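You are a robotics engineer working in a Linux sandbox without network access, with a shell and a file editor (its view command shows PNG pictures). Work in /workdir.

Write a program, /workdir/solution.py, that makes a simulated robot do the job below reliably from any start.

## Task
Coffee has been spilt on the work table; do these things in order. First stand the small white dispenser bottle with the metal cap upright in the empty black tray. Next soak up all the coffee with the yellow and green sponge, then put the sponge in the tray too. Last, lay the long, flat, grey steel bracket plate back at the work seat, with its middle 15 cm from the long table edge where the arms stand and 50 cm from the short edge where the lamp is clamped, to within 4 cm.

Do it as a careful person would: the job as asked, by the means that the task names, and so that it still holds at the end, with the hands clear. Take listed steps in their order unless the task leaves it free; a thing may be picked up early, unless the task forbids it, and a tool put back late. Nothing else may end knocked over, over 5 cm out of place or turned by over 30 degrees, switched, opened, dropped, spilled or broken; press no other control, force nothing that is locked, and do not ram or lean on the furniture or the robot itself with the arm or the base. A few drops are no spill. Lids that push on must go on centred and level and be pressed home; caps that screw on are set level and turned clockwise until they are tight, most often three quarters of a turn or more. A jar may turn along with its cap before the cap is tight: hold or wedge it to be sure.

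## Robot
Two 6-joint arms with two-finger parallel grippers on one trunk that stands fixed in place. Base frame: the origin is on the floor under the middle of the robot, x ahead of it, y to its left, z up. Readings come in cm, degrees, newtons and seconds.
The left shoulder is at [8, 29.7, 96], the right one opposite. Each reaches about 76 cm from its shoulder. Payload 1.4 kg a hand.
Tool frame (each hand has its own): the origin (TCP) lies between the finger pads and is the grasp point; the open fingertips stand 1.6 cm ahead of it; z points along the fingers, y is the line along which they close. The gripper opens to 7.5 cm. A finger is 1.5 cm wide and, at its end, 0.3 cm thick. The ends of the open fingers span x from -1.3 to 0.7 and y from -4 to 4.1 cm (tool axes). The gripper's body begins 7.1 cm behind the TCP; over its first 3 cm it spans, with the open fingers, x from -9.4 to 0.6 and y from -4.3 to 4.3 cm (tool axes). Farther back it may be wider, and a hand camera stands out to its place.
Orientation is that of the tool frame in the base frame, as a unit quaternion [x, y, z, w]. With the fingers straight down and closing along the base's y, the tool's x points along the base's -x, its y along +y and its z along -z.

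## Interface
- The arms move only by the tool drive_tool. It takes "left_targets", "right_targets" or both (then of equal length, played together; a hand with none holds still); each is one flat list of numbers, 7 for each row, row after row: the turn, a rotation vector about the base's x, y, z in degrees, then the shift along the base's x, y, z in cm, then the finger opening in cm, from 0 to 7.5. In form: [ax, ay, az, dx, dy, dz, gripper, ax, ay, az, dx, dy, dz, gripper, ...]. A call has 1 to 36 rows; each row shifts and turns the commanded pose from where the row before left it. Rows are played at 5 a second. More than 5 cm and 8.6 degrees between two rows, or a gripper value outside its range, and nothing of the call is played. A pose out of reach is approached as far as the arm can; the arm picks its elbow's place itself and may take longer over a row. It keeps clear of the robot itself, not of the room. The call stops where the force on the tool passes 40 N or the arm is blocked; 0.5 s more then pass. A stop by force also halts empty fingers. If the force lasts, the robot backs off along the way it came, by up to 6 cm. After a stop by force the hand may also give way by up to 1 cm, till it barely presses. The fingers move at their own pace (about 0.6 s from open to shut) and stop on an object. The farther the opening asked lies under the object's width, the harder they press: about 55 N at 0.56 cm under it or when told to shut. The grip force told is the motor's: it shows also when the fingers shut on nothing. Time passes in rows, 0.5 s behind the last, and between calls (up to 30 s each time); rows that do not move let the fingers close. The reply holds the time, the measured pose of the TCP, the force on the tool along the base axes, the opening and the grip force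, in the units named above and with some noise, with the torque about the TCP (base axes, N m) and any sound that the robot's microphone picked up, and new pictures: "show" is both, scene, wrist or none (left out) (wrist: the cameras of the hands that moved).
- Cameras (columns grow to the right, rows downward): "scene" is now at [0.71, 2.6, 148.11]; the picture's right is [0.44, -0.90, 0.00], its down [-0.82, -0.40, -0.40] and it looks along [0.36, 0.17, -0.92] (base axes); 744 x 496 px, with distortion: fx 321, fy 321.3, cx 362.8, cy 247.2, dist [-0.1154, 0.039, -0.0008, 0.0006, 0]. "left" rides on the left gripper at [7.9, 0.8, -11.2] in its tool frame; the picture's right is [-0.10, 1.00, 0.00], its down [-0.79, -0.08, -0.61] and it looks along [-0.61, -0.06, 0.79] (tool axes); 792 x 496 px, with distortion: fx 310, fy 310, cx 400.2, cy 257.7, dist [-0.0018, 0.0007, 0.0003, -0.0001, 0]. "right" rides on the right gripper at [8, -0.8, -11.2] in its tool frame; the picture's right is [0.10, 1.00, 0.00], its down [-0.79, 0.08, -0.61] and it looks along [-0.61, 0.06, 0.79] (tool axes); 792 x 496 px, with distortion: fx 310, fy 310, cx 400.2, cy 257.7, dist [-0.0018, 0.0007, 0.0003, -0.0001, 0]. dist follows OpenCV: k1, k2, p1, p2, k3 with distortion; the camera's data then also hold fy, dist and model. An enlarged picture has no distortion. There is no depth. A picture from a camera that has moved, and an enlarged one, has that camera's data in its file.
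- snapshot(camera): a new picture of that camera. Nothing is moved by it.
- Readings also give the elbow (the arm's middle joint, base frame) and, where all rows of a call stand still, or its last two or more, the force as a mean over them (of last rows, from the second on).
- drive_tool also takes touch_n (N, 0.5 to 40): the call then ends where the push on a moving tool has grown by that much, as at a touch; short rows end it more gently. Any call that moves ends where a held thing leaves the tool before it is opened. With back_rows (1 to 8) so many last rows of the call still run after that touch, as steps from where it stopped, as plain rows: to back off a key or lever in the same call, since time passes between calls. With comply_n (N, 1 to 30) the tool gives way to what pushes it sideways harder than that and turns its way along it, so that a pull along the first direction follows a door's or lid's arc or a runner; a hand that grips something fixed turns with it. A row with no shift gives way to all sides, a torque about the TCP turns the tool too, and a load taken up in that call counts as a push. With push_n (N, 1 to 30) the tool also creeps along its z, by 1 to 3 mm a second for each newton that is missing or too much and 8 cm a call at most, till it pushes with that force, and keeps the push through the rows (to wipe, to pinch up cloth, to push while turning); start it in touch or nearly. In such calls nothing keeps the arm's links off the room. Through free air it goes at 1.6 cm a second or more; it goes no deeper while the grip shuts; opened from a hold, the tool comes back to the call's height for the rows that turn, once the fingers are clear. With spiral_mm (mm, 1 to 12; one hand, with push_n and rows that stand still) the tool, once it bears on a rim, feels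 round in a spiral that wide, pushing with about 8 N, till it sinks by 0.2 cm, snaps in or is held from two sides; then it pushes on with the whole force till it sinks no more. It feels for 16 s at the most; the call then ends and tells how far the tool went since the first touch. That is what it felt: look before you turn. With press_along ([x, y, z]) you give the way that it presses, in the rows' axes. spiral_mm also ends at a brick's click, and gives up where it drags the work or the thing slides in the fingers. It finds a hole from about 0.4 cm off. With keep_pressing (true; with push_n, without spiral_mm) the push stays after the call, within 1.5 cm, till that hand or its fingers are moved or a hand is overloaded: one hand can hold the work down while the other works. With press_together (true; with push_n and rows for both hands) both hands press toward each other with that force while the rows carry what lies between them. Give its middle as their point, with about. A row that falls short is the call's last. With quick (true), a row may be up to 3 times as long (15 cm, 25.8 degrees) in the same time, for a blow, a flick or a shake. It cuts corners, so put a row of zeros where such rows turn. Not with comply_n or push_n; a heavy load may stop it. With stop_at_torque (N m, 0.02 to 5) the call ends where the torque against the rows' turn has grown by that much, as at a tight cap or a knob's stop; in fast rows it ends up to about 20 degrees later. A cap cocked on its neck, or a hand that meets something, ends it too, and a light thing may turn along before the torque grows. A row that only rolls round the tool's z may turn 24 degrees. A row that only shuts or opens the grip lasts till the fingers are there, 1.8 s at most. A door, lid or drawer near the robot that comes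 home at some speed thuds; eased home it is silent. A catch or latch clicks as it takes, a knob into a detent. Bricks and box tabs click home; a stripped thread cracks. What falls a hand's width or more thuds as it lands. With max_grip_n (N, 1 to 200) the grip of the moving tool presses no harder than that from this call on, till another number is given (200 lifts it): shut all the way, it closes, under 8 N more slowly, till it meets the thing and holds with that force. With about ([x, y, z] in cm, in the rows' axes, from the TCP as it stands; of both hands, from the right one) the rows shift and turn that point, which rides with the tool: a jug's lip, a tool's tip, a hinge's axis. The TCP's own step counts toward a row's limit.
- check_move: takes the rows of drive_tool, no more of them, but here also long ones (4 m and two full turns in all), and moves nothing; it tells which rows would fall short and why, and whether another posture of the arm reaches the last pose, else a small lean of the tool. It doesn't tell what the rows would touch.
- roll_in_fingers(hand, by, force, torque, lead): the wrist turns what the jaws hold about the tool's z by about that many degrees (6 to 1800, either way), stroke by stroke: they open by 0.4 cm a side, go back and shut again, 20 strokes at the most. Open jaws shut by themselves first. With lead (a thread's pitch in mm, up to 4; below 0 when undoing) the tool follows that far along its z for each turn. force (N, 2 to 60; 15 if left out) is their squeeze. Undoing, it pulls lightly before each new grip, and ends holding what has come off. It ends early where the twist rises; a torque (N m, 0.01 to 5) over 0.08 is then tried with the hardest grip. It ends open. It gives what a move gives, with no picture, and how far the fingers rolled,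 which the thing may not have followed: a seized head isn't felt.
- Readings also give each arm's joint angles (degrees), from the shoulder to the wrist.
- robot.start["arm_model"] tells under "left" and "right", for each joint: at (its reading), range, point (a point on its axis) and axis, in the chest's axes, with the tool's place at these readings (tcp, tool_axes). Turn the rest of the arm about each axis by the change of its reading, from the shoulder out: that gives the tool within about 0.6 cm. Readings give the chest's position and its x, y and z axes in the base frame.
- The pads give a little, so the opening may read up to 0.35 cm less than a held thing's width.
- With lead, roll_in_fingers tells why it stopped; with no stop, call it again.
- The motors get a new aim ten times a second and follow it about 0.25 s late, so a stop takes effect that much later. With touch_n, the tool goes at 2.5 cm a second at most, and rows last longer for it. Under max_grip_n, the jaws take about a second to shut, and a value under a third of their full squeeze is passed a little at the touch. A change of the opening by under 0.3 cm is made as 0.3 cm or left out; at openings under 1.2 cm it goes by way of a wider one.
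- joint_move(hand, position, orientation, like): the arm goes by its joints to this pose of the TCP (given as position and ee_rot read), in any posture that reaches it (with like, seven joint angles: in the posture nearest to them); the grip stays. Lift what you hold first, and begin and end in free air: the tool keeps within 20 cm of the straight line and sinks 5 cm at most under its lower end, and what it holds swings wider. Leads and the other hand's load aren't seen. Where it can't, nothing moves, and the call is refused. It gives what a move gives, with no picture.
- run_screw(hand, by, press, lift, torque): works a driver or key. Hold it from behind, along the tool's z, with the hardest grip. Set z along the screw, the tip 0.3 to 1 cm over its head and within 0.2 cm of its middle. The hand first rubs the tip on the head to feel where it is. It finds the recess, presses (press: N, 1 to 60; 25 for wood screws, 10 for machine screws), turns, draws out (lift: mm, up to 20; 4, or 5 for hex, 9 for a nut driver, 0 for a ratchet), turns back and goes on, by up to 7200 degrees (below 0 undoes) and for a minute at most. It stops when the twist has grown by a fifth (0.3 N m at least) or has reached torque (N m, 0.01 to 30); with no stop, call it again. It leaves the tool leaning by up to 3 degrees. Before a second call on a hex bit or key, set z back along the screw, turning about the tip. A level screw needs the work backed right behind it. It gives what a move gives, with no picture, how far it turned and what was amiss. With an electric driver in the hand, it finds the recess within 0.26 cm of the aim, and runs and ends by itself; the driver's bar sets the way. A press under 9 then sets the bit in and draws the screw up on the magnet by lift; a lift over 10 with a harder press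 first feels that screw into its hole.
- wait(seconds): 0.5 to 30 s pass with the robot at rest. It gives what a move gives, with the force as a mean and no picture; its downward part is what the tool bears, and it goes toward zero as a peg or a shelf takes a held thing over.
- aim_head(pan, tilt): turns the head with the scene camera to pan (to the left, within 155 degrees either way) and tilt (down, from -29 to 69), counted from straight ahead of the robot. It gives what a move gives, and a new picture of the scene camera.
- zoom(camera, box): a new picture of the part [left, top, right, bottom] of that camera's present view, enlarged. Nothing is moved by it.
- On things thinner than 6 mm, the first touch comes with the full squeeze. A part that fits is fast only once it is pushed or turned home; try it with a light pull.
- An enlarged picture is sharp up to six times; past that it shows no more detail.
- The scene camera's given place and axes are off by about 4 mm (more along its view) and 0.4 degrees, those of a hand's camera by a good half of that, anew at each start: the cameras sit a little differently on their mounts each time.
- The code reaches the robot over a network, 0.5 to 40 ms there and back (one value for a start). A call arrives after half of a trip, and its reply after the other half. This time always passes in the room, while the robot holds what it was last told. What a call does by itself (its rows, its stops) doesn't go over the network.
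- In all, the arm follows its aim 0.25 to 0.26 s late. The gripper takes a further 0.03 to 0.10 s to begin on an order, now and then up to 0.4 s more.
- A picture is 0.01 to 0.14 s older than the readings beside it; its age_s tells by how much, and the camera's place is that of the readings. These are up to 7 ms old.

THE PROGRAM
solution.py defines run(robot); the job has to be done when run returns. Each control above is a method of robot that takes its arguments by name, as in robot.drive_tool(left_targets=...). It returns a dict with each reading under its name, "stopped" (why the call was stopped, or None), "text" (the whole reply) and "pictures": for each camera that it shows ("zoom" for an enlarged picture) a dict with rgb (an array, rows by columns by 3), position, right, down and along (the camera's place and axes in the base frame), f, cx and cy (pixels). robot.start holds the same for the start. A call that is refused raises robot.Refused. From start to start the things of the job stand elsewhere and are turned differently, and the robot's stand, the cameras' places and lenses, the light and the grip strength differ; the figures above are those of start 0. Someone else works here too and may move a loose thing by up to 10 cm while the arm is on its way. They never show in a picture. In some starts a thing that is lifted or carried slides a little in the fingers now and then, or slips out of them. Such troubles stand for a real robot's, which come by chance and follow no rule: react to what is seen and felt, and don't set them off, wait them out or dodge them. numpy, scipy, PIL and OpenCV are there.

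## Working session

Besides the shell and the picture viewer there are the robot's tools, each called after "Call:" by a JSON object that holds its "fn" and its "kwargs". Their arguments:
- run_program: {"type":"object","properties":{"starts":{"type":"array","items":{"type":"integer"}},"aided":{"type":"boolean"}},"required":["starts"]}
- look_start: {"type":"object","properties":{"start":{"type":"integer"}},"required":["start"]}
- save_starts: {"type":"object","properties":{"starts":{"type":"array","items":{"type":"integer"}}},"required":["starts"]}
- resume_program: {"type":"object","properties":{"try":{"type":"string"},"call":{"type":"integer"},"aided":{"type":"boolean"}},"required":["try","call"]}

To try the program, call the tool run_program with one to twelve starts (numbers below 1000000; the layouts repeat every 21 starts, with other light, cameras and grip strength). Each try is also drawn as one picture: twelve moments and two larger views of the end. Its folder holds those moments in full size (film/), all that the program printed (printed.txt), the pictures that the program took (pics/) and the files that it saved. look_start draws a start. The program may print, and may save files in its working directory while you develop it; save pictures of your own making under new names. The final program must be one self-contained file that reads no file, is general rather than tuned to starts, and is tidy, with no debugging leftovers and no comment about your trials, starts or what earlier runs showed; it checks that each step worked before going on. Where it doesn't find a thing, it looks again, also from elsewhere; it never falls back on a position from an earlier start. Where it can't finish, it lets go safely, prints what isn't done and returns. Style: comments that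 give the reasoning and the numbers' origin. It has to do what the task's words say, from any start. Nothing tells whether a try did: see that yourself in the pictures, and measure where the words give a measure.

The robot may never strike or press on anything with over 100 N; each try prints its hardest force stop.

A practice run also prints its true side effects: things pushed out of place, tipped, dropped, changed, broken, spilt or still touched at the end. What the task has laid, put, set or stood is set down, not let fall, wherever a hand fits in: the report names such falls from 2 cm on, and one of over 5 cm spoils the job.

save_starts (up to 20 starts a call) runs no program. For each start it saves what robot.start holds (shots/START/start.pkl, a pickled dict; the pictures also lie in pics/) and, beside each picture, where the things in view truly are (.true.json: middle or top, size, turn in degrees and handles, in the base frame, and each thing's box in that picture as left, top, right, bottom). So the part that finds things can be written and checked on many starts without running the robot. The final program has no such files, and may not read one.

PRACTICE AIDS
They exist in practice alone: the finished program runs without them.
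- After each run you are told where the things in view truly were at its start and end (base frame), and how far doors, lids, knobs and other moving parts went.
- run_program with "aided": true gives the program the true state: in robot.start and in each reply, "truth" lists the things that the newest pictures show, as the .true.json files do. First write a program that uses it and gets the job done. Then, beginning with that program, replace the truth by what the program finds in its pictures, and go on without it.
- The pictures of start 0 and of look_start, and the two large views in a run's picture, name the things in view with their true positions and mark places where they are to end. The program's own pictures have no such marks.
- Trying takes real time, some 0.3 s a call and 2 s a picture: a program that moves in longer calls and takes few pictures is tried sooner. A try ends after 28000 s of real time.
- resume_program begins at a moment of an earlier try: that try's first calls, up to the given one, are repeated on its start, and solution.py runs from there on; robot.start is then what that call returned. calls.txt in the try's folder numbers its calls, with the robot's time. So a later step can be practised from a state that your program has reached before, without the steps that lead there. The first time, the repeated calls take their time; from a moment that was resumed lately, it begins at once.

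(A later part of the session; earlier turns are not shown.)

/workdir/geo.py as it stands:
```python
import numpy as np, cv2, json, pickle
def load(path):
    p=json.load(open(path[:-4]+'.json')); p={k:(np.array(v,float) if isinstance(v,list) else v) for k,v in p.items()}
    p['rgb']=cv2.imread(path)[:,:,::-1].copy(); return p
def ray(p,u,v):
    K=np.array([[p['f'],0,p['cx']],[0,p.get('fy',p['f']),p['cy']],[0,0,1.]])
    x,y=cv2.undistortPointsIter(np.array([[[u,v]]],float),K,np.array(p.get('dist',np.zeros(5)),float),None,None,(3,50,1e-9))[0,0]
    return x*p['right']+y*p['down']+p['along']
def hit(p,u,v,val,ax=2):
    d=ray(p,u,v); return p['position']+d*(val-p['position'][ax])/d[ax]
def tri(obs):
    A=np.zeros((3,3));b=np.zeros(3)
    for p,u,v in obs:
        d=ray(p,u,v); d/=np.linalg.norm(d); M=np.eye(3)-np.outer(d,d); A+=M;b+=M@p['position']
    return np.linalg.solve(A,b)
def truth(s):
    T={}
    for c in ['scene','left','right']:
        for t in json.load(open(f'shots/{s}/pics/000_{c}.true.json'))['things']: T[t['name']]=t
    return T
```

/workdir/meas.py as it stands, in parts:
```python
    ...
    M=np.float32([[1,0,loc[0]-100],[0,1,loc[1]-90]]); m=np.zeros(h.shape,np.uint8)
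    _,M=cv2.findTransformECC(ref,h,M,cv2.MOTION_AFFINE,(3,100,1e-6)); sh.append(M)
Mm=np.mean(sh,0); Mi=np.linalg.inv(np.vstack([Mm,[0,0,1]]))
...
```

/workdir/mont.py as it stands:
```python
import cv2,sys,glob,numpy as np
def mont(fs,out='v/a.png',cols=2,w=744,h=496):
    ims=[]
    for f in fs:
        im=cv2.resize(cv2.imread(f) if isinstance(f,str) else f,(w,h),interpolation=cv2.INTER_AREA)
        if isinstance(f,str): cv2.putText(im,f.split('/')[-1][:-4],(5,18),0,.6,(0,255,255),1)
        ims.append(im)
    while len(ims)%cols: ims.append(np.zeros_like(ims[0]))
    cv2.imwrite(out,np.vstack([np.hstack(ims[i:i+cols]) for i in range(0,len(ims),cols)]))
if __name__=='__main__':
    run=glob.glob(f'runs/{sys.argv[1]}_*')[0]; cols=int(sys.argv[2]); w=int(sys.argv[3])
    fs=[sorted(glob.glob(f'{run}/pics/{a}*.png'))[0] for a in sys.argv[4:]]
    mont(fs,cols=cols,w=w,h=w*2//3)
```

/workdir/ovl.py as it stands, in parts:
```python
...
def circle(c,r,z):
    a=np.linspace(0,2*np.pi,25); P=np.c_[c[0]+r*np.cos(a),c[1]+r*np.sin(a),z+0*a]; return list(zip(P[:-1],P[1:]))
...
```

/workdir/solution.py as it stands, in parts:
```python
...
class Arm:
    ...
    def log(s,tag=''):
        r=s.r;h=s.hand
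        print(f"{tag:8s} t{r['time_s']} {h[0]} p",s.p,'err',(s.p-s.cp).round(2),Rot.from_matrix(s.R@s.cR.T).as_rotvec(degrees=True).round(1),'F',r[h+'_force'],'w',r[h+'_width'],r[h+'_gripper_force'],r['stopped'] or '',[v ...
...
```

View /workdir/v/a.png

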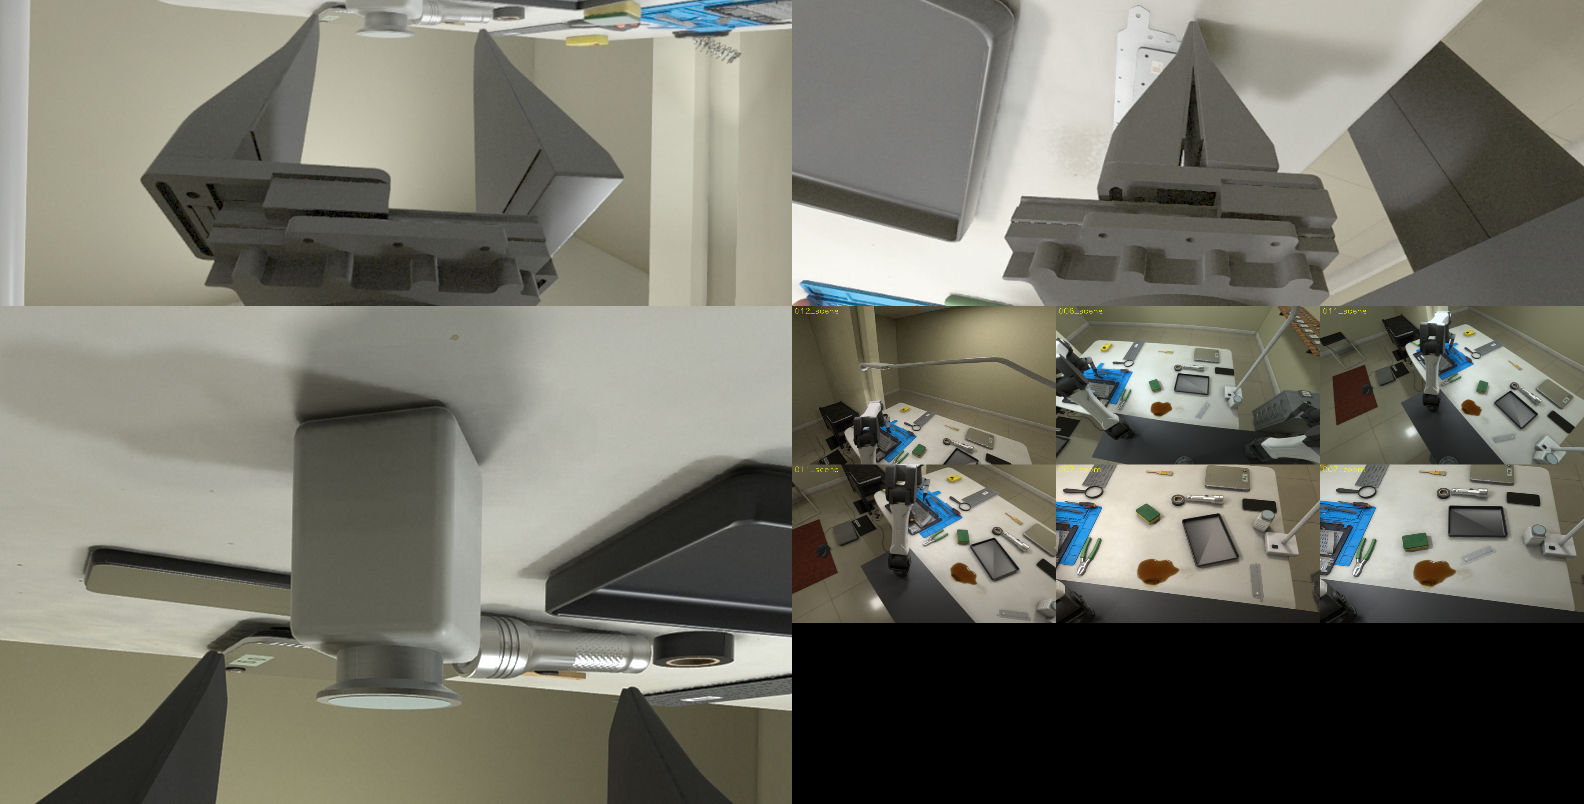

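```bash
cd /workdir; python3 - <<'EOF'
s=open('meas.py').read()
s=s.replace("_,M=cv2.findTransformECC(ref,h,M,cv2.MOTION_AFFINE,(3,100,1e-6)); sh.append(M)","""ref2=np.minimum(ref,0); h=np.minimum(h,0); y0,y1,x0,x1=np.array([135,245,200,800])+[0,0,0,0]
    r=cv2.matchTemplate(h,ref2[y0:y1,x0:x1],cv2.TM_CCOEFF_NORMED); _,mx,_,loc=cv2.minMaxLoc(r); M=np.float32([[1,0,loc[0]],[0,1,loc[1]]])
    cc,M=cv2.findTransformECC(ref2[y0:y1,x0:x1].copy(),h,M,cv2.MOTION_AFFINE,(3,100,1e-6)); M=M@np.float32([[1,0,-x0],[0,1,-y0],[0,0,1]]); sh.append(M); print(round(cc,2),end=' ')""")
open('meas.py','w').write(s)
EOF
python3 meas.py
python3 - <<'EOF'
import sys; sys.path.insert(0,'/workdir')
from geo import *; from base import *
cam=dict(position=np.array([7.95,-.8,-11.2]),right=np.array([.096,.995,0]),down=np.array([-.787,.076,-.612]),along=np.array([-.609,.059,.791]),f=310,cx=400.2,cy=257.7)
def sh(y): c=dict(cam); c['position']=cam['position']+[0,y,0]; return c
print('tips',tri([(sh(3.75),322,194),(sh(0),398,211)]),tri([(sh(-3.75),483,221),(sh(0),403,211)]))
print('outer',tri([(sh(3.75),141,368),(sh(0),307,378)]),tri([(sh(-3.75),623,368),(sh(0),487,360)]))
print('knee',tri([(sh(3.75),192,303),(sh(0),322,316)]))
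for n,(u,v) in dict(tipL=(322,194),tipR=(483,221)).items(): print(n,hit(cam,u,v,1.6).round(2))
EOF
```

```text
0.98 1.0 0.97 0.91 0.96 0.97 0.94 0.95 0.95 0.88 0.91 0.97 [[ 1.0010e+00 -1.0000e-03  1.2763e+01]
 [ 5.0000e-03  9.9700e-01 -2.9973e+01]] [[4.0000e-03 5.0000e-03 1.5586e+01]
 [6.0000e-03 8.0000e-03 1.6134e+01]]
6.993 1.689 34 -0.11
-5.988 1.437 35 -0.12
3.92 1.015 159 -0.88
2.022 0.961 163 -0.85
0.091 0.903 158 -0.86
-1.865 0.847 161 -0.79
6.979 0.652 23 -0.1
-6.14 0.537 35 -0.11
6.024 -0.166 155 -0.83
4.241 -0.197 156 -0.87
2.435 -0.231 156 -0.78
7.62 -0.172 60 -0.13
0.604 -0.265 155 -0.78
-1.257 -0.3 156 -0.82
-3.14 -0.336 153 -0.77
-5.052 -0.369 153 -0.77
-6.116 -0.371 43 -0.12
-7.166 -1.085 55 -0.14
7.279 -1.16 37 -0.11
5.745 -1.427 36 -0.11
4.017 -1.468 32 -0.1
2.258 -1.517 39 -0.11
0.473 -1.557 24 -0.1
-1.34 -1.623 35 -0.11
-3.165 -1.68 33 -0.1
-5.028 -1.718 36 -0.11
-9.948 -3.861 142 -0.3
-9.377 -3.917 113 -0.13
-8.847 -3.947 54 -0.1
-6.267 -3.968 112 -0.09
-5.375 -3.966 62 -0.09
switch [ 47.09199049 -23.68162116  78.6       ]
pole [ 2.2 -3.5 -0.6]
farleft [ 7.2  2.7 -0.6]
farright [ 7.2 -9.  -0.6]
nearright [-2.2 -8.7 -0.6]
nearleft [-2.2  2.8 -0.6]
nearleftbottom [-2.1  2.6 -3.6]
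edge [17.2 -6.2 -3.6]
cap [ 48.40876167 -15.91467784  84.2       ] [array([0.25, 2.58, 0.  ]), array([-0.4 , -2.51,  0.  ]), array([0.2 , 2.18, 0.  ]), array([-0.3 , -2.12,  0.  ])]
tips [ 0.7554028  -0.15568098  2.24758679] [ 0.95912711 -0.00284679  1.26153788]
outer [ 1.07248736 -2.33731565 -7.14845985] [ 1.08672468  2.15640369 -6.39991247]
knee [ 0.81899764 -2.42949993 -4.94320402]
tipL [ 1.37 -3.7   1.6 ]
tipR [0.68 3.88 1.6 ]
```

View /workdir/v/a.png

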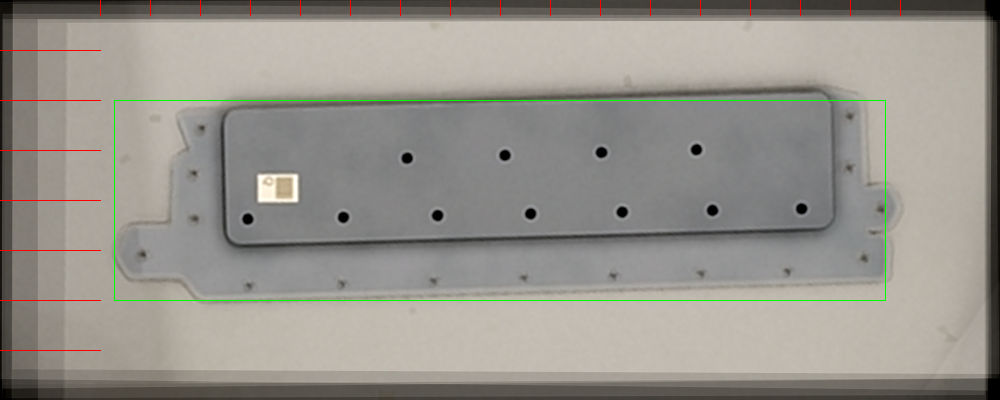

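```bash
cd /workdir
python3 - <<'EOF'
import numpy as np
H=np.array([[-5.052,-.369],[-3.14,-.336],[-1.257,-.3],[.604,-.265],[2.435,-.231],[4.241,-.197],[6.024,-.166],[-1.865,.847],[.091,.903],[2.022,.961],[3.92,1.015]])
a=np.radians(-1.6); R=np.array([[np.cos(a),-np.sin(a)],[np.sin(a),np.cos(a)]])
print(((H-[.15,.1])@R.T).round(3).tolist())
print(((np.array([[-5.5,1.85],[6.6,2.2],[-6,-2.0],[7.6,-1.62],[-7.7,-1.1],[8,-.1]])-[.15,.1])@R.T).round(2).tolist())
EOF
mkdir -p src; cat > src/p1_head.py <<'EOF'
"""Clear up spilt coffee: bottle into the tray, wipe, sponge into the tray, bracket to the seat.

The scene camera finds the things on the table. The hands are truly several degrees off their
readings, so each hand measures a thing again with its own camera before it grips; that gives the
thing's pose in the frame of the readings, in which the grip is then exact.
Lengths are in cm and angles in degrees. A pose is a 4 x 4 matrix in the base frame.
"""
import itertools

import cv2
import numpy as np
from scipy import ndimage, optimize
from scipy.spatial.transform import Rotation

TABLE = 75.0                 # height of the table top
SEAT = (15.0, 50.0)          # the task's distances from the near edge and from the lamp's edge

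# Sizes of the things (length, width, height). A thing's frame lies in the middle of its underside.
BOTTLE = (5.6, 5.6, 9.2)
SPONGE = (9.0, 6.0, 3.2)
BRACKET = (15.4, 3.9, 0.3)
TRAY = (24.0, 17.0, 2.2)
TRAY_WALL, TRAY_FLOOR = 0.8, 0.4
LAMP_FOOT = (10.0, 12.0, 3.6)        # with the switch on it; the pole stands in its middle
POLE_RADIUS = 1.1

# The eleven black holes in the bracket's top, measured in enlarged pictures.
HOLES = np.array([
    [-5.213, -0.324], [-3.301, -0.344], [-1.418, -0.361], [0.444, -0.378], [2.275, -0.395],
    [4.081, -0.411], [5.864, -0.430], [-1.993, 0.803], [-0.037, 0.804], [1.895, 0.808],
    [3.794, 0.809]])
HOLES = np.c_[HOLES, np.full(len(HOLES), BRACKET[2])]


class Failed(Exception):
    """A step that could not be done."""


# ------------------------------------------------------------------------------------ geometry

def shift(x=0.0, y=0.0, z=0.0):
    pose = np.eye(4)
    pose[:3, 3] = x, y, z
    return pose


def turn(x=0.0, y=0.0, z=0.0):
    """The turn by this rotation vector."""
    pose = np.eye(4)
    pose[:3, :3] = Rotation.from_rotvec([x, y, z], degrees=True).as_matrix()
    return pose


def standing(x, y, yaw, z=TABLE):
    return shift(x, y, z) @ turn(z=yaw)


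def inverse(pose):
    return np.linalg.inv(pose)


def apply(pose, points):
    return np.asarray(points, float) @ pose[:3, :3].T + pose[:3, 3]


def yaw_of(pose):
    return np.degrees(np.arctan2(pose[1, 0], pose[0, 0]))


def difference(a, b):
    """The step from pose a to pose b as a row gives it: rotation vector, then shift."""
    spin = Rotation.from_matrix(b[:3, :3] @ a[:3, :3].T).as_rotvec(degrees=True)
    return np.r_[spin, b[:3, 3] - a[:3, 3]]


def stepped(pose, step):
    """The pose turned about its own origin and shifted; the reverse of difference()."""
    result = turn(*step[:3]) @ pose
    result[:3, 3] = pose[:3, 3] + step[3:]
    return result


def apart(a, b):
    """The distance of two poses, seen from above."""
    return np.hypot(*(a[:2, 3] - b[:2, 3]))


def grid(*axes):
    return np.array(list(itertools.product(*axes)), float)


def block(length, width, bottom, top, corner, edge=0.0):
    """Points whose convex hull is a block with rounded corners and rounded top and bottom edges."""
    angles = np.radians(np.arange(0, 360, 15) + 7.5)
    around = np.c_[np.cos(angles), np.sin(angles)]
    core = np.sign(around) * [length / 2 - corner, width / 2 - corner]
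    rings = []
    for slope in np.radians([0, 45, 90] if edge else [0]):
        ring = core + around * (corner - edge * (1 - np.cos(slope)))
        for z in (bottom + edge * (1 - np.sin(slope)), top - edge * (1 - np.sin(slope))):
            rings.append(np.c_[ring, np.full(len(ring), z)])
    return np.vstack(rings)


def cylinder(radius, bottom, top):
    return block(2 * radius, 2 * radius, bottom, top, radius)


# Shapes as the cameras see them: convex parts, each of which hides the outlines of the later ones.
BOTTLE_SHAPE = [cylinder(2.55, 8.95, 9.2), block(5.6, 5.6, 0.0, 7.4, 0.7, 0.6)]
SPONGE_SHAPE = [block(9.0, 6.0, 2.6, 3.2, 0.7, 0.2)]          # the green layer alone
TRAY_SHAPE = [block(24.0, 17.0, 0.0, 2.2, 1.0)]
LAMP_SHAPE = [cylinder(POLE_RADIUS, 3.0, 45.0), block(10.0, 12.0, 0.0, 3.0, 0.6, 0.5)]
EOF
cat > src/p2_vision.py <<'EOF'


# -------------------------------------------------------------------------------------- vision

def project(pic, points):
    """The pixels at which a picture shows these points."""
    rays = np.asarray(points, float) - pic["position"]
    depth = np.maximum(rays @ pic["along"], 0.1)
    x, y = rays @ pic["right"] / depth, rays @ pic["down"] / depth
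    k1, k2, p1, p2, k3 = pic.get("dist", np.zeros(5))
    r2 = np.minimum(x * x + y * y, 4.0)          # the lens formula holds only near the picture
    gain = 1 + r2 * (k1 + r2 * (k2 + r2 * k3))
    u = x * gain + 2 * p1 * x * y + p2 * (r2 + 2 * x * x)
    v = y * gain + 2 * p2 * x * y + p1 * (r2 + 2 * y * y)
    return np.stack([pic["cx"] + pic["f"] * u, pic["cy"] + pic.get("fy", pic["f"]) * v], -1)


def logs(rgb, blur=0.0):
    """Log colours, in which light, shade and colour cast are mere offsets (12 tames dark grain)."""
    rgb = rgb.astype(np.float32)
    return np.log((cv2.GaussianBlur(rgb, (0, 0), blur) if blur else rgb) + 12)


def greenness(colour):
    return colour[..., 1] - np.maximum(colour[..., 0], colour[..., 2])


class TopView:
    """The level plane at height z, seen from straight above. Rows go along x, columns along y."""

    def __init__(self, pic, area, cell, z=TABLE):
        self.cell = cell
        self.x, self.y = np.arange(*area[:2], cell), np.arange(*area[2:], cell)
        self.xy = np.stack(np.meshgrid(self.x, self.y, indexing="ij"), -1)
        uv = project(pic, np.dstack([self.xy, np.full(self.xy.shape[:2], z)])).astype(np.float32)
        height, width = pic["rgb"].shape[:2]
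        self.seen = ((uv >= 0) & (uv <= [width - 1, height - 1])).all(-1)
        pixels = np.median(np.linalg.norm(np.diff(uv, axis=1), axis=-1))
        colour = cv2.remap(logs(pic["rgb"], max(0.6, 0.4 * pixels)), uv[..., 0], uv[..., 1],
                           cv2.INTER_LINEAR, borderMode=cv2.BORDER_REPLICATE)
        # The bare table is the brighter half of the view; colours are given relative to it.
        light = colour.mean(-1)
        bare = self.seen & (light >= np.median(light[self.seen] if self.seen.any() else light))
        self.colour = colour - (np.median(colour[bare], axis=0) if bare.any() else 0)
        self.light = self.colour.mean(-1)

    def matches(self, value, size, rim, yaws, count=1, hollow=False):
        """The places (x, y, yaw, contrast) where a rectangle's value stands out most from its rim."""
        reach = int((np.hypot(*size) / 2 + 1.5 * rim) / self.cell) + 1
        u, v = np.mgrid[-reach:reach + 1, -reach:reach + 1] * self.cell
        value = np.where(self.seen, value, 0).astype(np.float32)
        scores = []
        for yaw in np.radians(yaws):
            along = np.abs(u * np.cos(yaw) + v * np.sin(yaw)) - size[0] / 2
            across = np.abs(v * np.cos(yaw) - u * np.sin(yaw)) - size[1] / 2
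            out = np.maximum(along, across)
            inner = (out < 0) & (out > (-rim if hollow else -np.inf))
            outer = (out > 0.3 * rim) & (out < 1.3 * rim)
            # Each half of the rim counts alone, so that a mere edge of something is no match.
            side = v * np.cos(yaw) - u * np.sin(yaw) > 0
            scores.append(np.minimum(*[
                cv2.filter2D(value, -1, np.float32(inner / inner.sum() - half / half.sum()))
                for half in (outer & side, outer & ~side)]))
        best, which = np.max(scores, axis=0), np.argmax(scores, axis=0)
        found = []
        for _ in range(count):
            at = np.unravel_index(best.argmax(), best.shape)
            found.append((*self.xy[at], yaws[which[at]], best[at]))
            best[np.linalg.norm(self.xy - self.xy[at], axis=-1) < size[0] / 2] = -np.inf
        return found


def straight_edge(view, axis, outward):
    """Where the table ends across this axis: the line with the greatest fall of light.

    Returns two points of the line and the fall. The better half of the line counts, since
    things and arms hide parts of it.
    """
    light = np.moveaxis(np.where(view.seen, view.light, np.nan), axis, 0)
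    across, along = (view.x, view.y) if axis == 0 else (view.y, view.x)
    gap = int(round(0.6 / view.cell))
    fall = np.zeros_like(light)
    fall[gap:-gap] = np.nan_to_num(outward * (light[:-2 * gap] - light[2 * gap:]))
    best = (-np.inf, None)
    for slope in np.tan(np.radians(np.arange(-3, 3.1, 0.5))):
        lean = slope * (along - along.mean())
        rows = np.arange(len(across))[:, None] + lean / view.cell
        lines = ndimage.map_coordinates(fall, [rows, np.indices(rows.shape)[1]], order=1)
        lines = np.sort(np.minimum(lines, 0.6), axis=1)[:, len(along) // 2:].mean(1)
        near = np.maximum(lines - 0.8 * lines.max(), 0) * (abs(across - across[lines.argmax()]) < 1.5)
        if lines.max() > max(best[0], 0):
            ends = np.c_[np.average(across, weights=near) + lean[[0, -1]], along[[0, -1]]]
            best = (lines.max(), ends if axis == 0 else ends[:, ::-1])
    return best[1], best[0]


class Edges:
    """For eight directions, each pixel's distance to the nearest edge that runs that way."""

    def __init__(self, pic, image, least, hidden=None):
        self.pic = pic
        image = np.atleast_3d(image).astype(np.float32)
        gx, gy = (np.atleast_3d(cv2.Sobel(image, cv2.CV_32F, *order, scale=1 / 8))
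                  for order in ((1, 0), (0, 1)))
        strongest = (gx * gx + gy * gy).argmax(-1)[..., None]
        gx, gy = (np.take_along_axis(g, strongest, -1)[..., 0] for g in (gx, gy))
        least = max(least, 2.5 * np.median(np.hypot(gx, gy)))          # above the grain
        scaled = [np.int16(np.clip(g * 100 / least, -20000, 20000)) for g in (gx, gy)]
        edge = cv2.Canny(*scaled, 100, 170, L2gradient=True) > 0
        self.open = np.ones(edge.shape, bool) if hidden is None else ~hidden
        self.open[[0, -1]] = self.open[:, [0, -1]] = False
        way = np.arctan2(gx, -gy) * 8 / np.pi
        self.distance = np.array([
            cv2.distanceTransform(np.uint8(~(edge & self.open & (abs((way - k + 4) % 8 - 4) < 0.95))),
                                  cv2.DIST_L2, 5) for k in range(8)]).clip(0, 50)

    def pixels(self, points):
        uv = np.round(project(self.pic, points)).astype(int)
        return uv[..., 1].clip(0, self.open.shape[0] - 1), uv[..., 0].clip(0, self.open.shape[1] - 1)

    def outline(self, shape, pose):
        """Points of the shape's outline from this camera, and the way it runs at each."""
        points, ways, hulls = [], [], []
        for part in shape:
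            uv = project(self.pic, apply(pose, part)).astype(np.float32)
            ring = cv2.convexHull(uv, returnPoints=False)[:, 0]
            ring = np.r_[ring, ring[0]]
            sides = np.diff(uv[ring], axis=0)
            run = np.r_[0, np.cumsum(np.linalg.norm(sides, axis=1))]
            stops = np.linspace(0, run[-1], 120 if part is shape[-1] else 60, endpoint=False)
            samples = np.c_[tuple(np.interp(stops, run, part[ring, k]) for k in range(3))]
            sides = sides[np.searchsorted(run, stops, "right") - 1]
            free = [all(cv2.pointPolygonTest(hull, tuple(p), True) < -2 for hull in hulls)
                    for p in project(self.pic, apply(pose, samples))]
            points.append(samples[free])
            ways.append(np.round(np.arctan2(sides[free, 1], sides[free, 0]) * 8 / np.pi).astype(int) % 8)
            hulls.append(uv[ring])
        return np.vstack(points), np.concatenate(ways)

    def fit(self, shape, guesses, offsets, spread):
        """The pose near one of the guesses at which the shape's outline lies best on the edges.

        Each guess is tried at all offsets; the best few are refined, within the spread (degrees,
        then cm) that is likely. Returns the pose and the share of the outline that is confirmed.
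        """
        pixel = np.linalg.norm(guesses[0][:3, 3] - self.pic["position"]) / self.pic["f"]
        loose, tight = max(0.25 / pixel, 2.0), max(0.08 / pixel, 1.5)
        tried = []
        for guess in guesses:
            points, ways = self.outline(shape, guess)
            rows, cols = self.pixels(apply(guess, points) + offsets[:, None])
            near = np.exp(-0.5 * (self.distance[ways, rows, cols] / loose) ** 2)
            score = np.where(self.open[rows, cols], near, 0.3).mean(1)
            tried.append((score.max(), shift(*offsets[score.argmax()]) @ guess))
        tried.sort(key=lambda entry: -entry[0])
        return max((self.refine(shape, pose, spread, loose, tight) for _, pose in tried[:4]),
                   key=lambda entry: entry[1])

    def refine(self, shape, start, spread, loose, tight):
        def gaps(step):
            uv = project(self.pic, apply(stepped(start, step * spread), points))
            return ndimage.map_coordinates(self.distance, [ways, uv[:, 1], uv[:, 0]], order=1, cval=50)

        def cost(step, scale):
            return -np.exp(-0.5 * (gaps(step) / scale) ** 2).sum() + 0.5 * step @ step

        step = np.zeros(6)
        for scale in (loose, tight):
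            pose = stepped(start, step * spread)
            points, ways = self.outline(shape, pose)
            shown = self.open[self.pixels(apply(pose, points))]
            points, ways = points[shown], ways[shown]
            if shown.mean() < 0.3:
                return start, 0.0
            step = optimize.minimize(cost, step, (scale,), "L-BFGS-B",
                                     options={"eps": 0.01, "maxiter": 30}).x
        return stepped(start, step * spread), np.exp(-0.5 * (gaps(step) / tight) ** 2).mean()


def light_edges(pic, hidden=None):
    """Edges down to 0.6 % a pixel, as those of a white thing on the white table are."""
    return Edges(pic, logs(pic["rgb"], 1.2), 0.006, hidden)


def green_edges(pic, hidden=None):
    """The border of what is green; the sponge's top has a greenness of 0.3 to 0.5."""
    green = greenness(logs(pic["rgb"], 1.0)) > 0.14
    return Edges(pic, cv2.GaussianBlur(np.float32(green), (0, 0), 1.5), 0.08, hidden)


def dark_edges(pic):
    """The border of what is far darker than the table."""
    light = logs(pic["rgb"], 0.8).mean(-1)
    dark = light < np.percentile(light, 70) - 0.75
    return Edges(pic, cv2.GaussianBlur(np.float32(dark), (0, 0), 1.5), 0.08)


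def fit_standing(edges, shape, guesses, reach):
    """Fits a thing that stands on a level surface."""
    steps = np.arange(-reach, reach + 0.01, 0.25)
    return edges.fit(shape, guesses, grid(steps, steps, [0]), np.array([0.05, 0.05, 4, 0.5, 0.5, 0.05]))


def dark_spots(pic, place, radius):
    """Small black spots round a place: their pixels, and where they lie at the bracket's height."""
    size = 0.075 * pic["f"] / np.linalg.norm(place - pic["position"])          # a hole is 0.22 wide
    light = logs(pic["rgb"]).mean(-1)
    fine = cv2.GaussianBlur(light, (0, 0), max(0.7, 0.7 * size))
    width = 2 * int(2.5 * size + 2) + 1
    depth = cv2.morphologyEx(fine, cv2.MORPH_BLACKHAT,
                             cv2.getStructuringElement(cv2.MORPH_ELLIPSE, (width, width)))
    rows, cols = np.nonzero((depth == cv2.dilate(depth, np.ones((width, width)))) & (depth > 0.13))
    half, spots = width // 2, []
    for row, col in zip(rows, cols):
        patch = depth[max(row - half, 0):row + half + 1, max(col - half, 0):col + half + 1]
        if patch.shape != (width, width):
            continue
        weight = np.maximum(patch - 0.5 * depth[row, col], 0)
        if not (weight[[0, -1]].any() or weight[:, [0, -1]].any()):          # a dot and no line
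            down, right = ndimage.center_of_mass(weight)
            spots.append((col + right - half, row + down - half, depth[row, col]))
    uv = np.array(sorted(spots, key=lambda spot: -spot[2])).reshape(-1, 3)[:, :2]
    rays = (pic["along"] + np.outer(uv[:, 0] - pic["cx"], pic["right"]) / pic["f"]
            + np.outer(uv[:, 1] - pic["cy"], pic["down"]) / pic["f"])
    run = (place[2] + BRACKET[2] - pic["position"][2]) / np.minimum(rays[:, 2], -0.01)
    xy = (pic["position"] + rays * run[:, None])[:, :2]
    near = np.linalg.norm(xy - place[:2], axis=1) < radius
    return uv[near][:40], xy[near][:40]


def fit_holes(pic, place, radius, spread):
    """The bracket's pose from its holes in an enlarged picture, or None. Nine must be seen."""
    uv, xy = dark_spots(pic, place, radius)
    spots, holes = xy @ [1, 1j], HOLES[:, :2] @ [1, 1j]
    # Take each two spots for two holes of the long row and count the other holes that then fit.
    tried = []
    for (a, b), (i, j) in itertools.product(itertools.permutations(spots, 2), ((0, 5), (1, 6), (1, 4))):
        factor = (b - a) / (holes[j] - holes[i])
        if 0.75 < abs(factor) < 1.3:
            gaps = abs((a + factor * (holes - holes[i]))[:, None] - spots)
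            tried.append((np.maximum(1 - (gaps.min(1) / 0.5) ** 2, 0).sum(), a - factor * holes[i],
                          factor, gaps))
    if not tried:
        return None
    _, middle, factor, gaps = max(tried, key=lambda entry: entry[0])
    start = standing(middle.real, middle.imag, np.angle(factor, deg=True), place[2])
    pairs = np.nonzero(gaps.min(1) < 0.45)[0]
    seen = uv[gaps.argmin(1)]

    def misses(step):
        pixels = project(pic, apply(stepped(start, step * spread), HOLES[pairs])) - seen[pairs]
        return np.r_[pixels.ravel() / 0.3, step]          # a spot's middle is good to 0.3 pixels

    while len(pairs) >= 9:
        step = optimize.least_squares(misses, np.zeros(6)).x
        errors = 0.3 * np.linalg.norm(misses(step)[:-6].reshape(-1, 2), axis=1)
        if errors.max() < 1.5:
            return stepped(start, step * spread)
        pairs = np.delete(pairs, errors.argmax())
    return None
EOF
cat > tv.py <<'EOF'
import glob,sys,time
exec(open('src/p1_head.py').read()+open('src/p2_vision.py').read())
from geo import load,truth
from mont import mont
g=lambda s,k:sorted(glob.glob(f'runs/008_start{s}/pics/*_{k}.png'))
S=(0,2,3,5,6,7,8,9,10,11,12,13)
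def w(a,m): return round((a+m/2)%m-m/2,1)
def err(P,t,yaw,m): return (P[:2,3]-t['centre'][:2]).round(1).tolist(),float(w(yaw_of(P)-yaw,m))
def drawfit(E,shape,P,im=None):
    im=E.pic['rgb'][:,:,::-1].copy() if im is None else im
    im[E.distance.min(0)==0]=(0,255,255)
    for u,v in project(E.pic,apply(P,E.outline(shape,P)[0])): cv2.circle(im,(int(u+.5),int(v+.5)),2,(0,0,255),-1)
    return im
if __name__=='__main__':
  ims=[]
  for s in S:
    t0=time.time(); T=truth(s); gl=np.array(T['stained table front']['top']); sc=[load(f) for f in g(s,'scene')]; z=[load(f) for f in g(s,'zoom')]
    e,f=straight_edge(TopView(sc[1],(26,90,-50,-12),.25),1,-1); n,fn=straight_edge(TopView(sc[2],(5,32,54,100),.25),0,-1)
    print(s,'right',(e[:,1]-(gl[1]-47)).round(1),round(f,2),'near',(n[:,0]-(gl[0]-11)).round(1),round(fn,2),end=' ')
    A=(12,80,gl[1]-47,50); V=TopView(z[0],A,.25,TABLE+2.2)
    x,y,a,c=V.matches(np.clip(-V.light,0,1.2),TRAY[:2],.8,np.arange(0,180,3),hollow=True)[0]
    E=dark_edges(z[0]); P,q=fit_standing(E,TRAY_SHAPE,[standing(x,y,a+d) for d in (-2,0,2)],1); t=T['black parts tray']
    print('tray',round(c,2),err(P,t,t['yaw'],180),round(q,2),end=' ')
    V=TopView(z[0],A,.25,TABLE+3.2); m=V.matches(np.clip(greenness(V.colour),0,.3),SPONGE[:2],1,np.arange(0,180,10),2); x,y,a,c=m[0]
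    E=green_edges(z[3]); P,q=fit_standing(E,SPONGE_SHAPE,[standing(x,y,a+d) for d in (-5,0,5)],1); t=T['sponge']; cc=np.array(t['corners']); d=cc[0]-cc[3]
    print('sponge',round(c,2),round(m[1][3],2),err(P,t,np.degrees(np.arctan2(d[1],d[0])),180),round(q,2))
    V=TopView(z[0],A,.25,TABLE+9.2); cy=(V.colour[...,1]+V.colour[...,2])/2-V.colour[...,0]; m=V.matches(np.clip(cy,0,.2),(3.4,3.4),1.3,[0,45],2); x,y,a,c=m[0]
    E=light_edges(z[1]); P,q=fit_standing(E,BOTTLE_SHAPE,[standing(x,y,d) for d in range(0,90,6)],1); t=T['alcohol dispenser']; ims.append(drawfit(E,BOTTLE_SHAPE,P))
    print('    bottle',round(c,3),round(m[1][3],3),err(P,t,t['yaw'],90),round(q,2),end=' ')
    V=TopView(z[0],A,.25,TABLE); bl=V.colour[...,2]-V.colour[...,0]; m=V.matches(np.clip(bl,-.03,.12),(13,3.6),1.,np.arange(0,180,6),2); t=T['steel bracket']
    P=fit_holes(z[2],np.array([m[0][0],m[0][1],TABLE]),12,np.array([.3,.3,5,1,1,.5]))
    print('bracket',round(m[0][3],3),round(m[1][3],3),np.round(np.array(m[0][:2])-t['centre'][:2],1),P is not None and err(P,t,t['yaw']+91.6,360),end=' ')
    E=light_edges(z[0]); P,q=E.fit(LAMP_SHAPE,[standing(x,e[:,1].mean()+3,0) for x in range(28,76,4)],grid(np.arange(-2,2,.25),np.arange(-1.5,1.6,.25),[0]),np.array([.05,.05,1,.5,.5,.05]))
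    print('lamp',(P[:2,3]-T['lamp switch']['centre'][:2]).round(1),round(q,2),round(time.time()-t0,1))
  mont(ims[:9],cols=3,w=500,h=336)
EOF
python3 tv.py
```

```text
[[-5.213, -0.324], [-3.301, -0.344], [-1.418, -0.361], [0.444, -0.378], [2.275, -0.395], [4.081, -0.411], [5.864, -0.43], [-1.993, 0.803], [-0.037, 0.804], [1.895, 0.808], [3.794, 0.809]]
[[-5.6, 1.91], [6.51, 1.92], [-6.21, -1.93], [7.4, -1.93], [-7.88, -0.98], [7.84, -0.42]]
0 right [0.4 0.4] 0.41 near [0.2 2.6] 0.6 tray 0.71 ([-0.0, -0.7], -0.4) 0.71 sponge 0.26 0.16 ([-0.6, -0.4], -0.2) 0.47
    bottle 0.11 0.098 ([-0.3, -0.2], 0.6) 0.89 bracket 0.059 0.055 [13.6 50.8] False lamp [ 2.4 -2.9] 0.58 1.9
2 right [1.1 1.1] 0.43 near [0.4 2.8] 0.53 tray 0.65 ([0.2, 0.5], 0.0) 0.77 sponge 0.26 0.16 ([-0.4, 0.3], -0.3) 0.48
    bottle 0.11 0.097 ([0.0, 0.5], -0.6) 0.9 bracket 0.06 0.059 [19.9 39.1] False lamp [ 2.7 -2.2] 0.64 2.0
3 right [0.8 0.8] 0.35 near [0.4 1.6] 0.6 tray 0.69 ([-0.2, -0.1], -0.5) 0.57 sponge 0.27 0.16 ([-0.8, -0.2], 0.1) 0.47
    bottle 0.118 0.106 ([-13.8, 71.2], -13.0) 0.0 bracket 0.057 0.044 [16.1 37.4] False lamp [ 1.9 -2.7] 0.55 1.9
5 right [0.9 1.5] 0.39 near [0.  1.6] 0.6 tray 0.61 ([-0.5, 0.4], 0.2) 0.7 sponge 0.26 0.16 ([-0.6, 0.4], 0.2) 0.48
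    bottle 0.111 0.103 ([-0.1, 0.6], -0.3) 0.9 bracket 0.059 0.057 [29.6 47.8] False lamp [ 2.6 -2.2] 0.7 1.9
6 right [0.8 0.8] 0.43 near [-8.7 -7.1] 0.46 tray 0.59 ([0.4, 0.1], -0.1) 0.71 sponge 0.25 0.15 ([-0.2, 0.1], 0.4) 0.47
    bottle 0.111 0.097 ([0.2, 0.3], -0.8) 0.92 bracket 0.061 0.051 [27.2 32.9] False lamp [ 2.8 -2.5] 0.67 2.1
7 right [1.3 1.3] 0.42 near [-0.1  2.3] 0.6 tray 0.63 ([0.3, 0.9], 0.2) 0.81 sponge 0.28 0.15 ([-0.2, 0.5], 89.9) 0.47
    bottle 0.111 0.091 ([-0.1, 0.8], 0.6) 0.81 bracket 0.059 0.055 [ 4.  27.2] False lamp [ 2.6 -2.1] 0.57 2.0
8 right [0.3 0.9] 0.41 near [0.1 2.5] 0.53 tray 0.63 ([-0.3, 0.2], 0.5) 0.85 sponge 0.26 0.13 ([-0.9, 0.3], 0.5) 0.48
    bottle 0.11 0.101 ([-0.1, 0.2], 0.9) 0.81 bracket 0.058 0.049 [14.2 50.2] False lamp [ 2.6 -3.2] 0.69 2.0
9 right [1.1 1.6] 0.41 near [-0.1  2.3] 0.53 tray 0.72 ([0.0, 0.4], 0.9) 0.73 sponge 0.27 0.16 ([-0.7, 0.2], -89.3) 0.48
    bottle 0.109 0.09 ([-0.0, 0.6], 0.1) 0.91 bracket 0.065 0.059 [51.8 13.8] False lamp [ 2.7 -2. ] 0.66 1.9
10 right [-0.   0.5] 0.42 near [0.2 2.6] 0.55 tray 0.69 ([-0.2, -0.5], 1.0) 0.63 sponge 0.26 0.15 ([-0.8, -0.2], 0.4) 0.49
    bottle 0.11 0.106 ([0.1, -0.2], 2.0) 0.77 bracket 0.06 0.056 [15.8 50. ] False lamp [ 2.8 -3.4] 0.56 1.9
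11 right [0.7 0.7] 0.42 near [-10.9 -10.9] 0.49 tray 0.73 ([0.4, -0.2], 0.0) 0.67 sponge 0.24 0.15 ([-0.4, 0.1], -89.7) 0.48
    bottle 0.105 0.085 ([0.4, 0.2], 0.0) 0.86 bracket 0.059 0.056 [21.6 -8.4] False lamp [ 3.1 -3.1] 0.61 1.9
12 right [ 0.3 -0.3] 0.42 near [1.5 3.9] 0.54 tray 0.63 ([0.5, -0.6], -0.7) 0.7 sponge 0.27 0.15 ([0.1, -0.8], 89.9) 0.49
    bottle 0.111 0.098 ([0.1, -0.5], -0.7) 0.91 bracket 0.056 0.052 [20.5 45.6] False lamp [ 2.8 -3.9] 0.63 1.9
13 right [-0.2 -0.2] 0.41 near [1.2 3.6] 0.51 tray 0.7 ([0.3, -0.5], -0.3) 0.74 sponge 0.25 0.15 ([-0.2, -0.4], 0.1) 0.47
    bottle 0.106 0.102 ([0.1, -0.5], -0.9) 0.82 bracket 0.062 0.049 [32.4 37.2] False lamp [ 2.7 -3.9] 0.68 1.9
```

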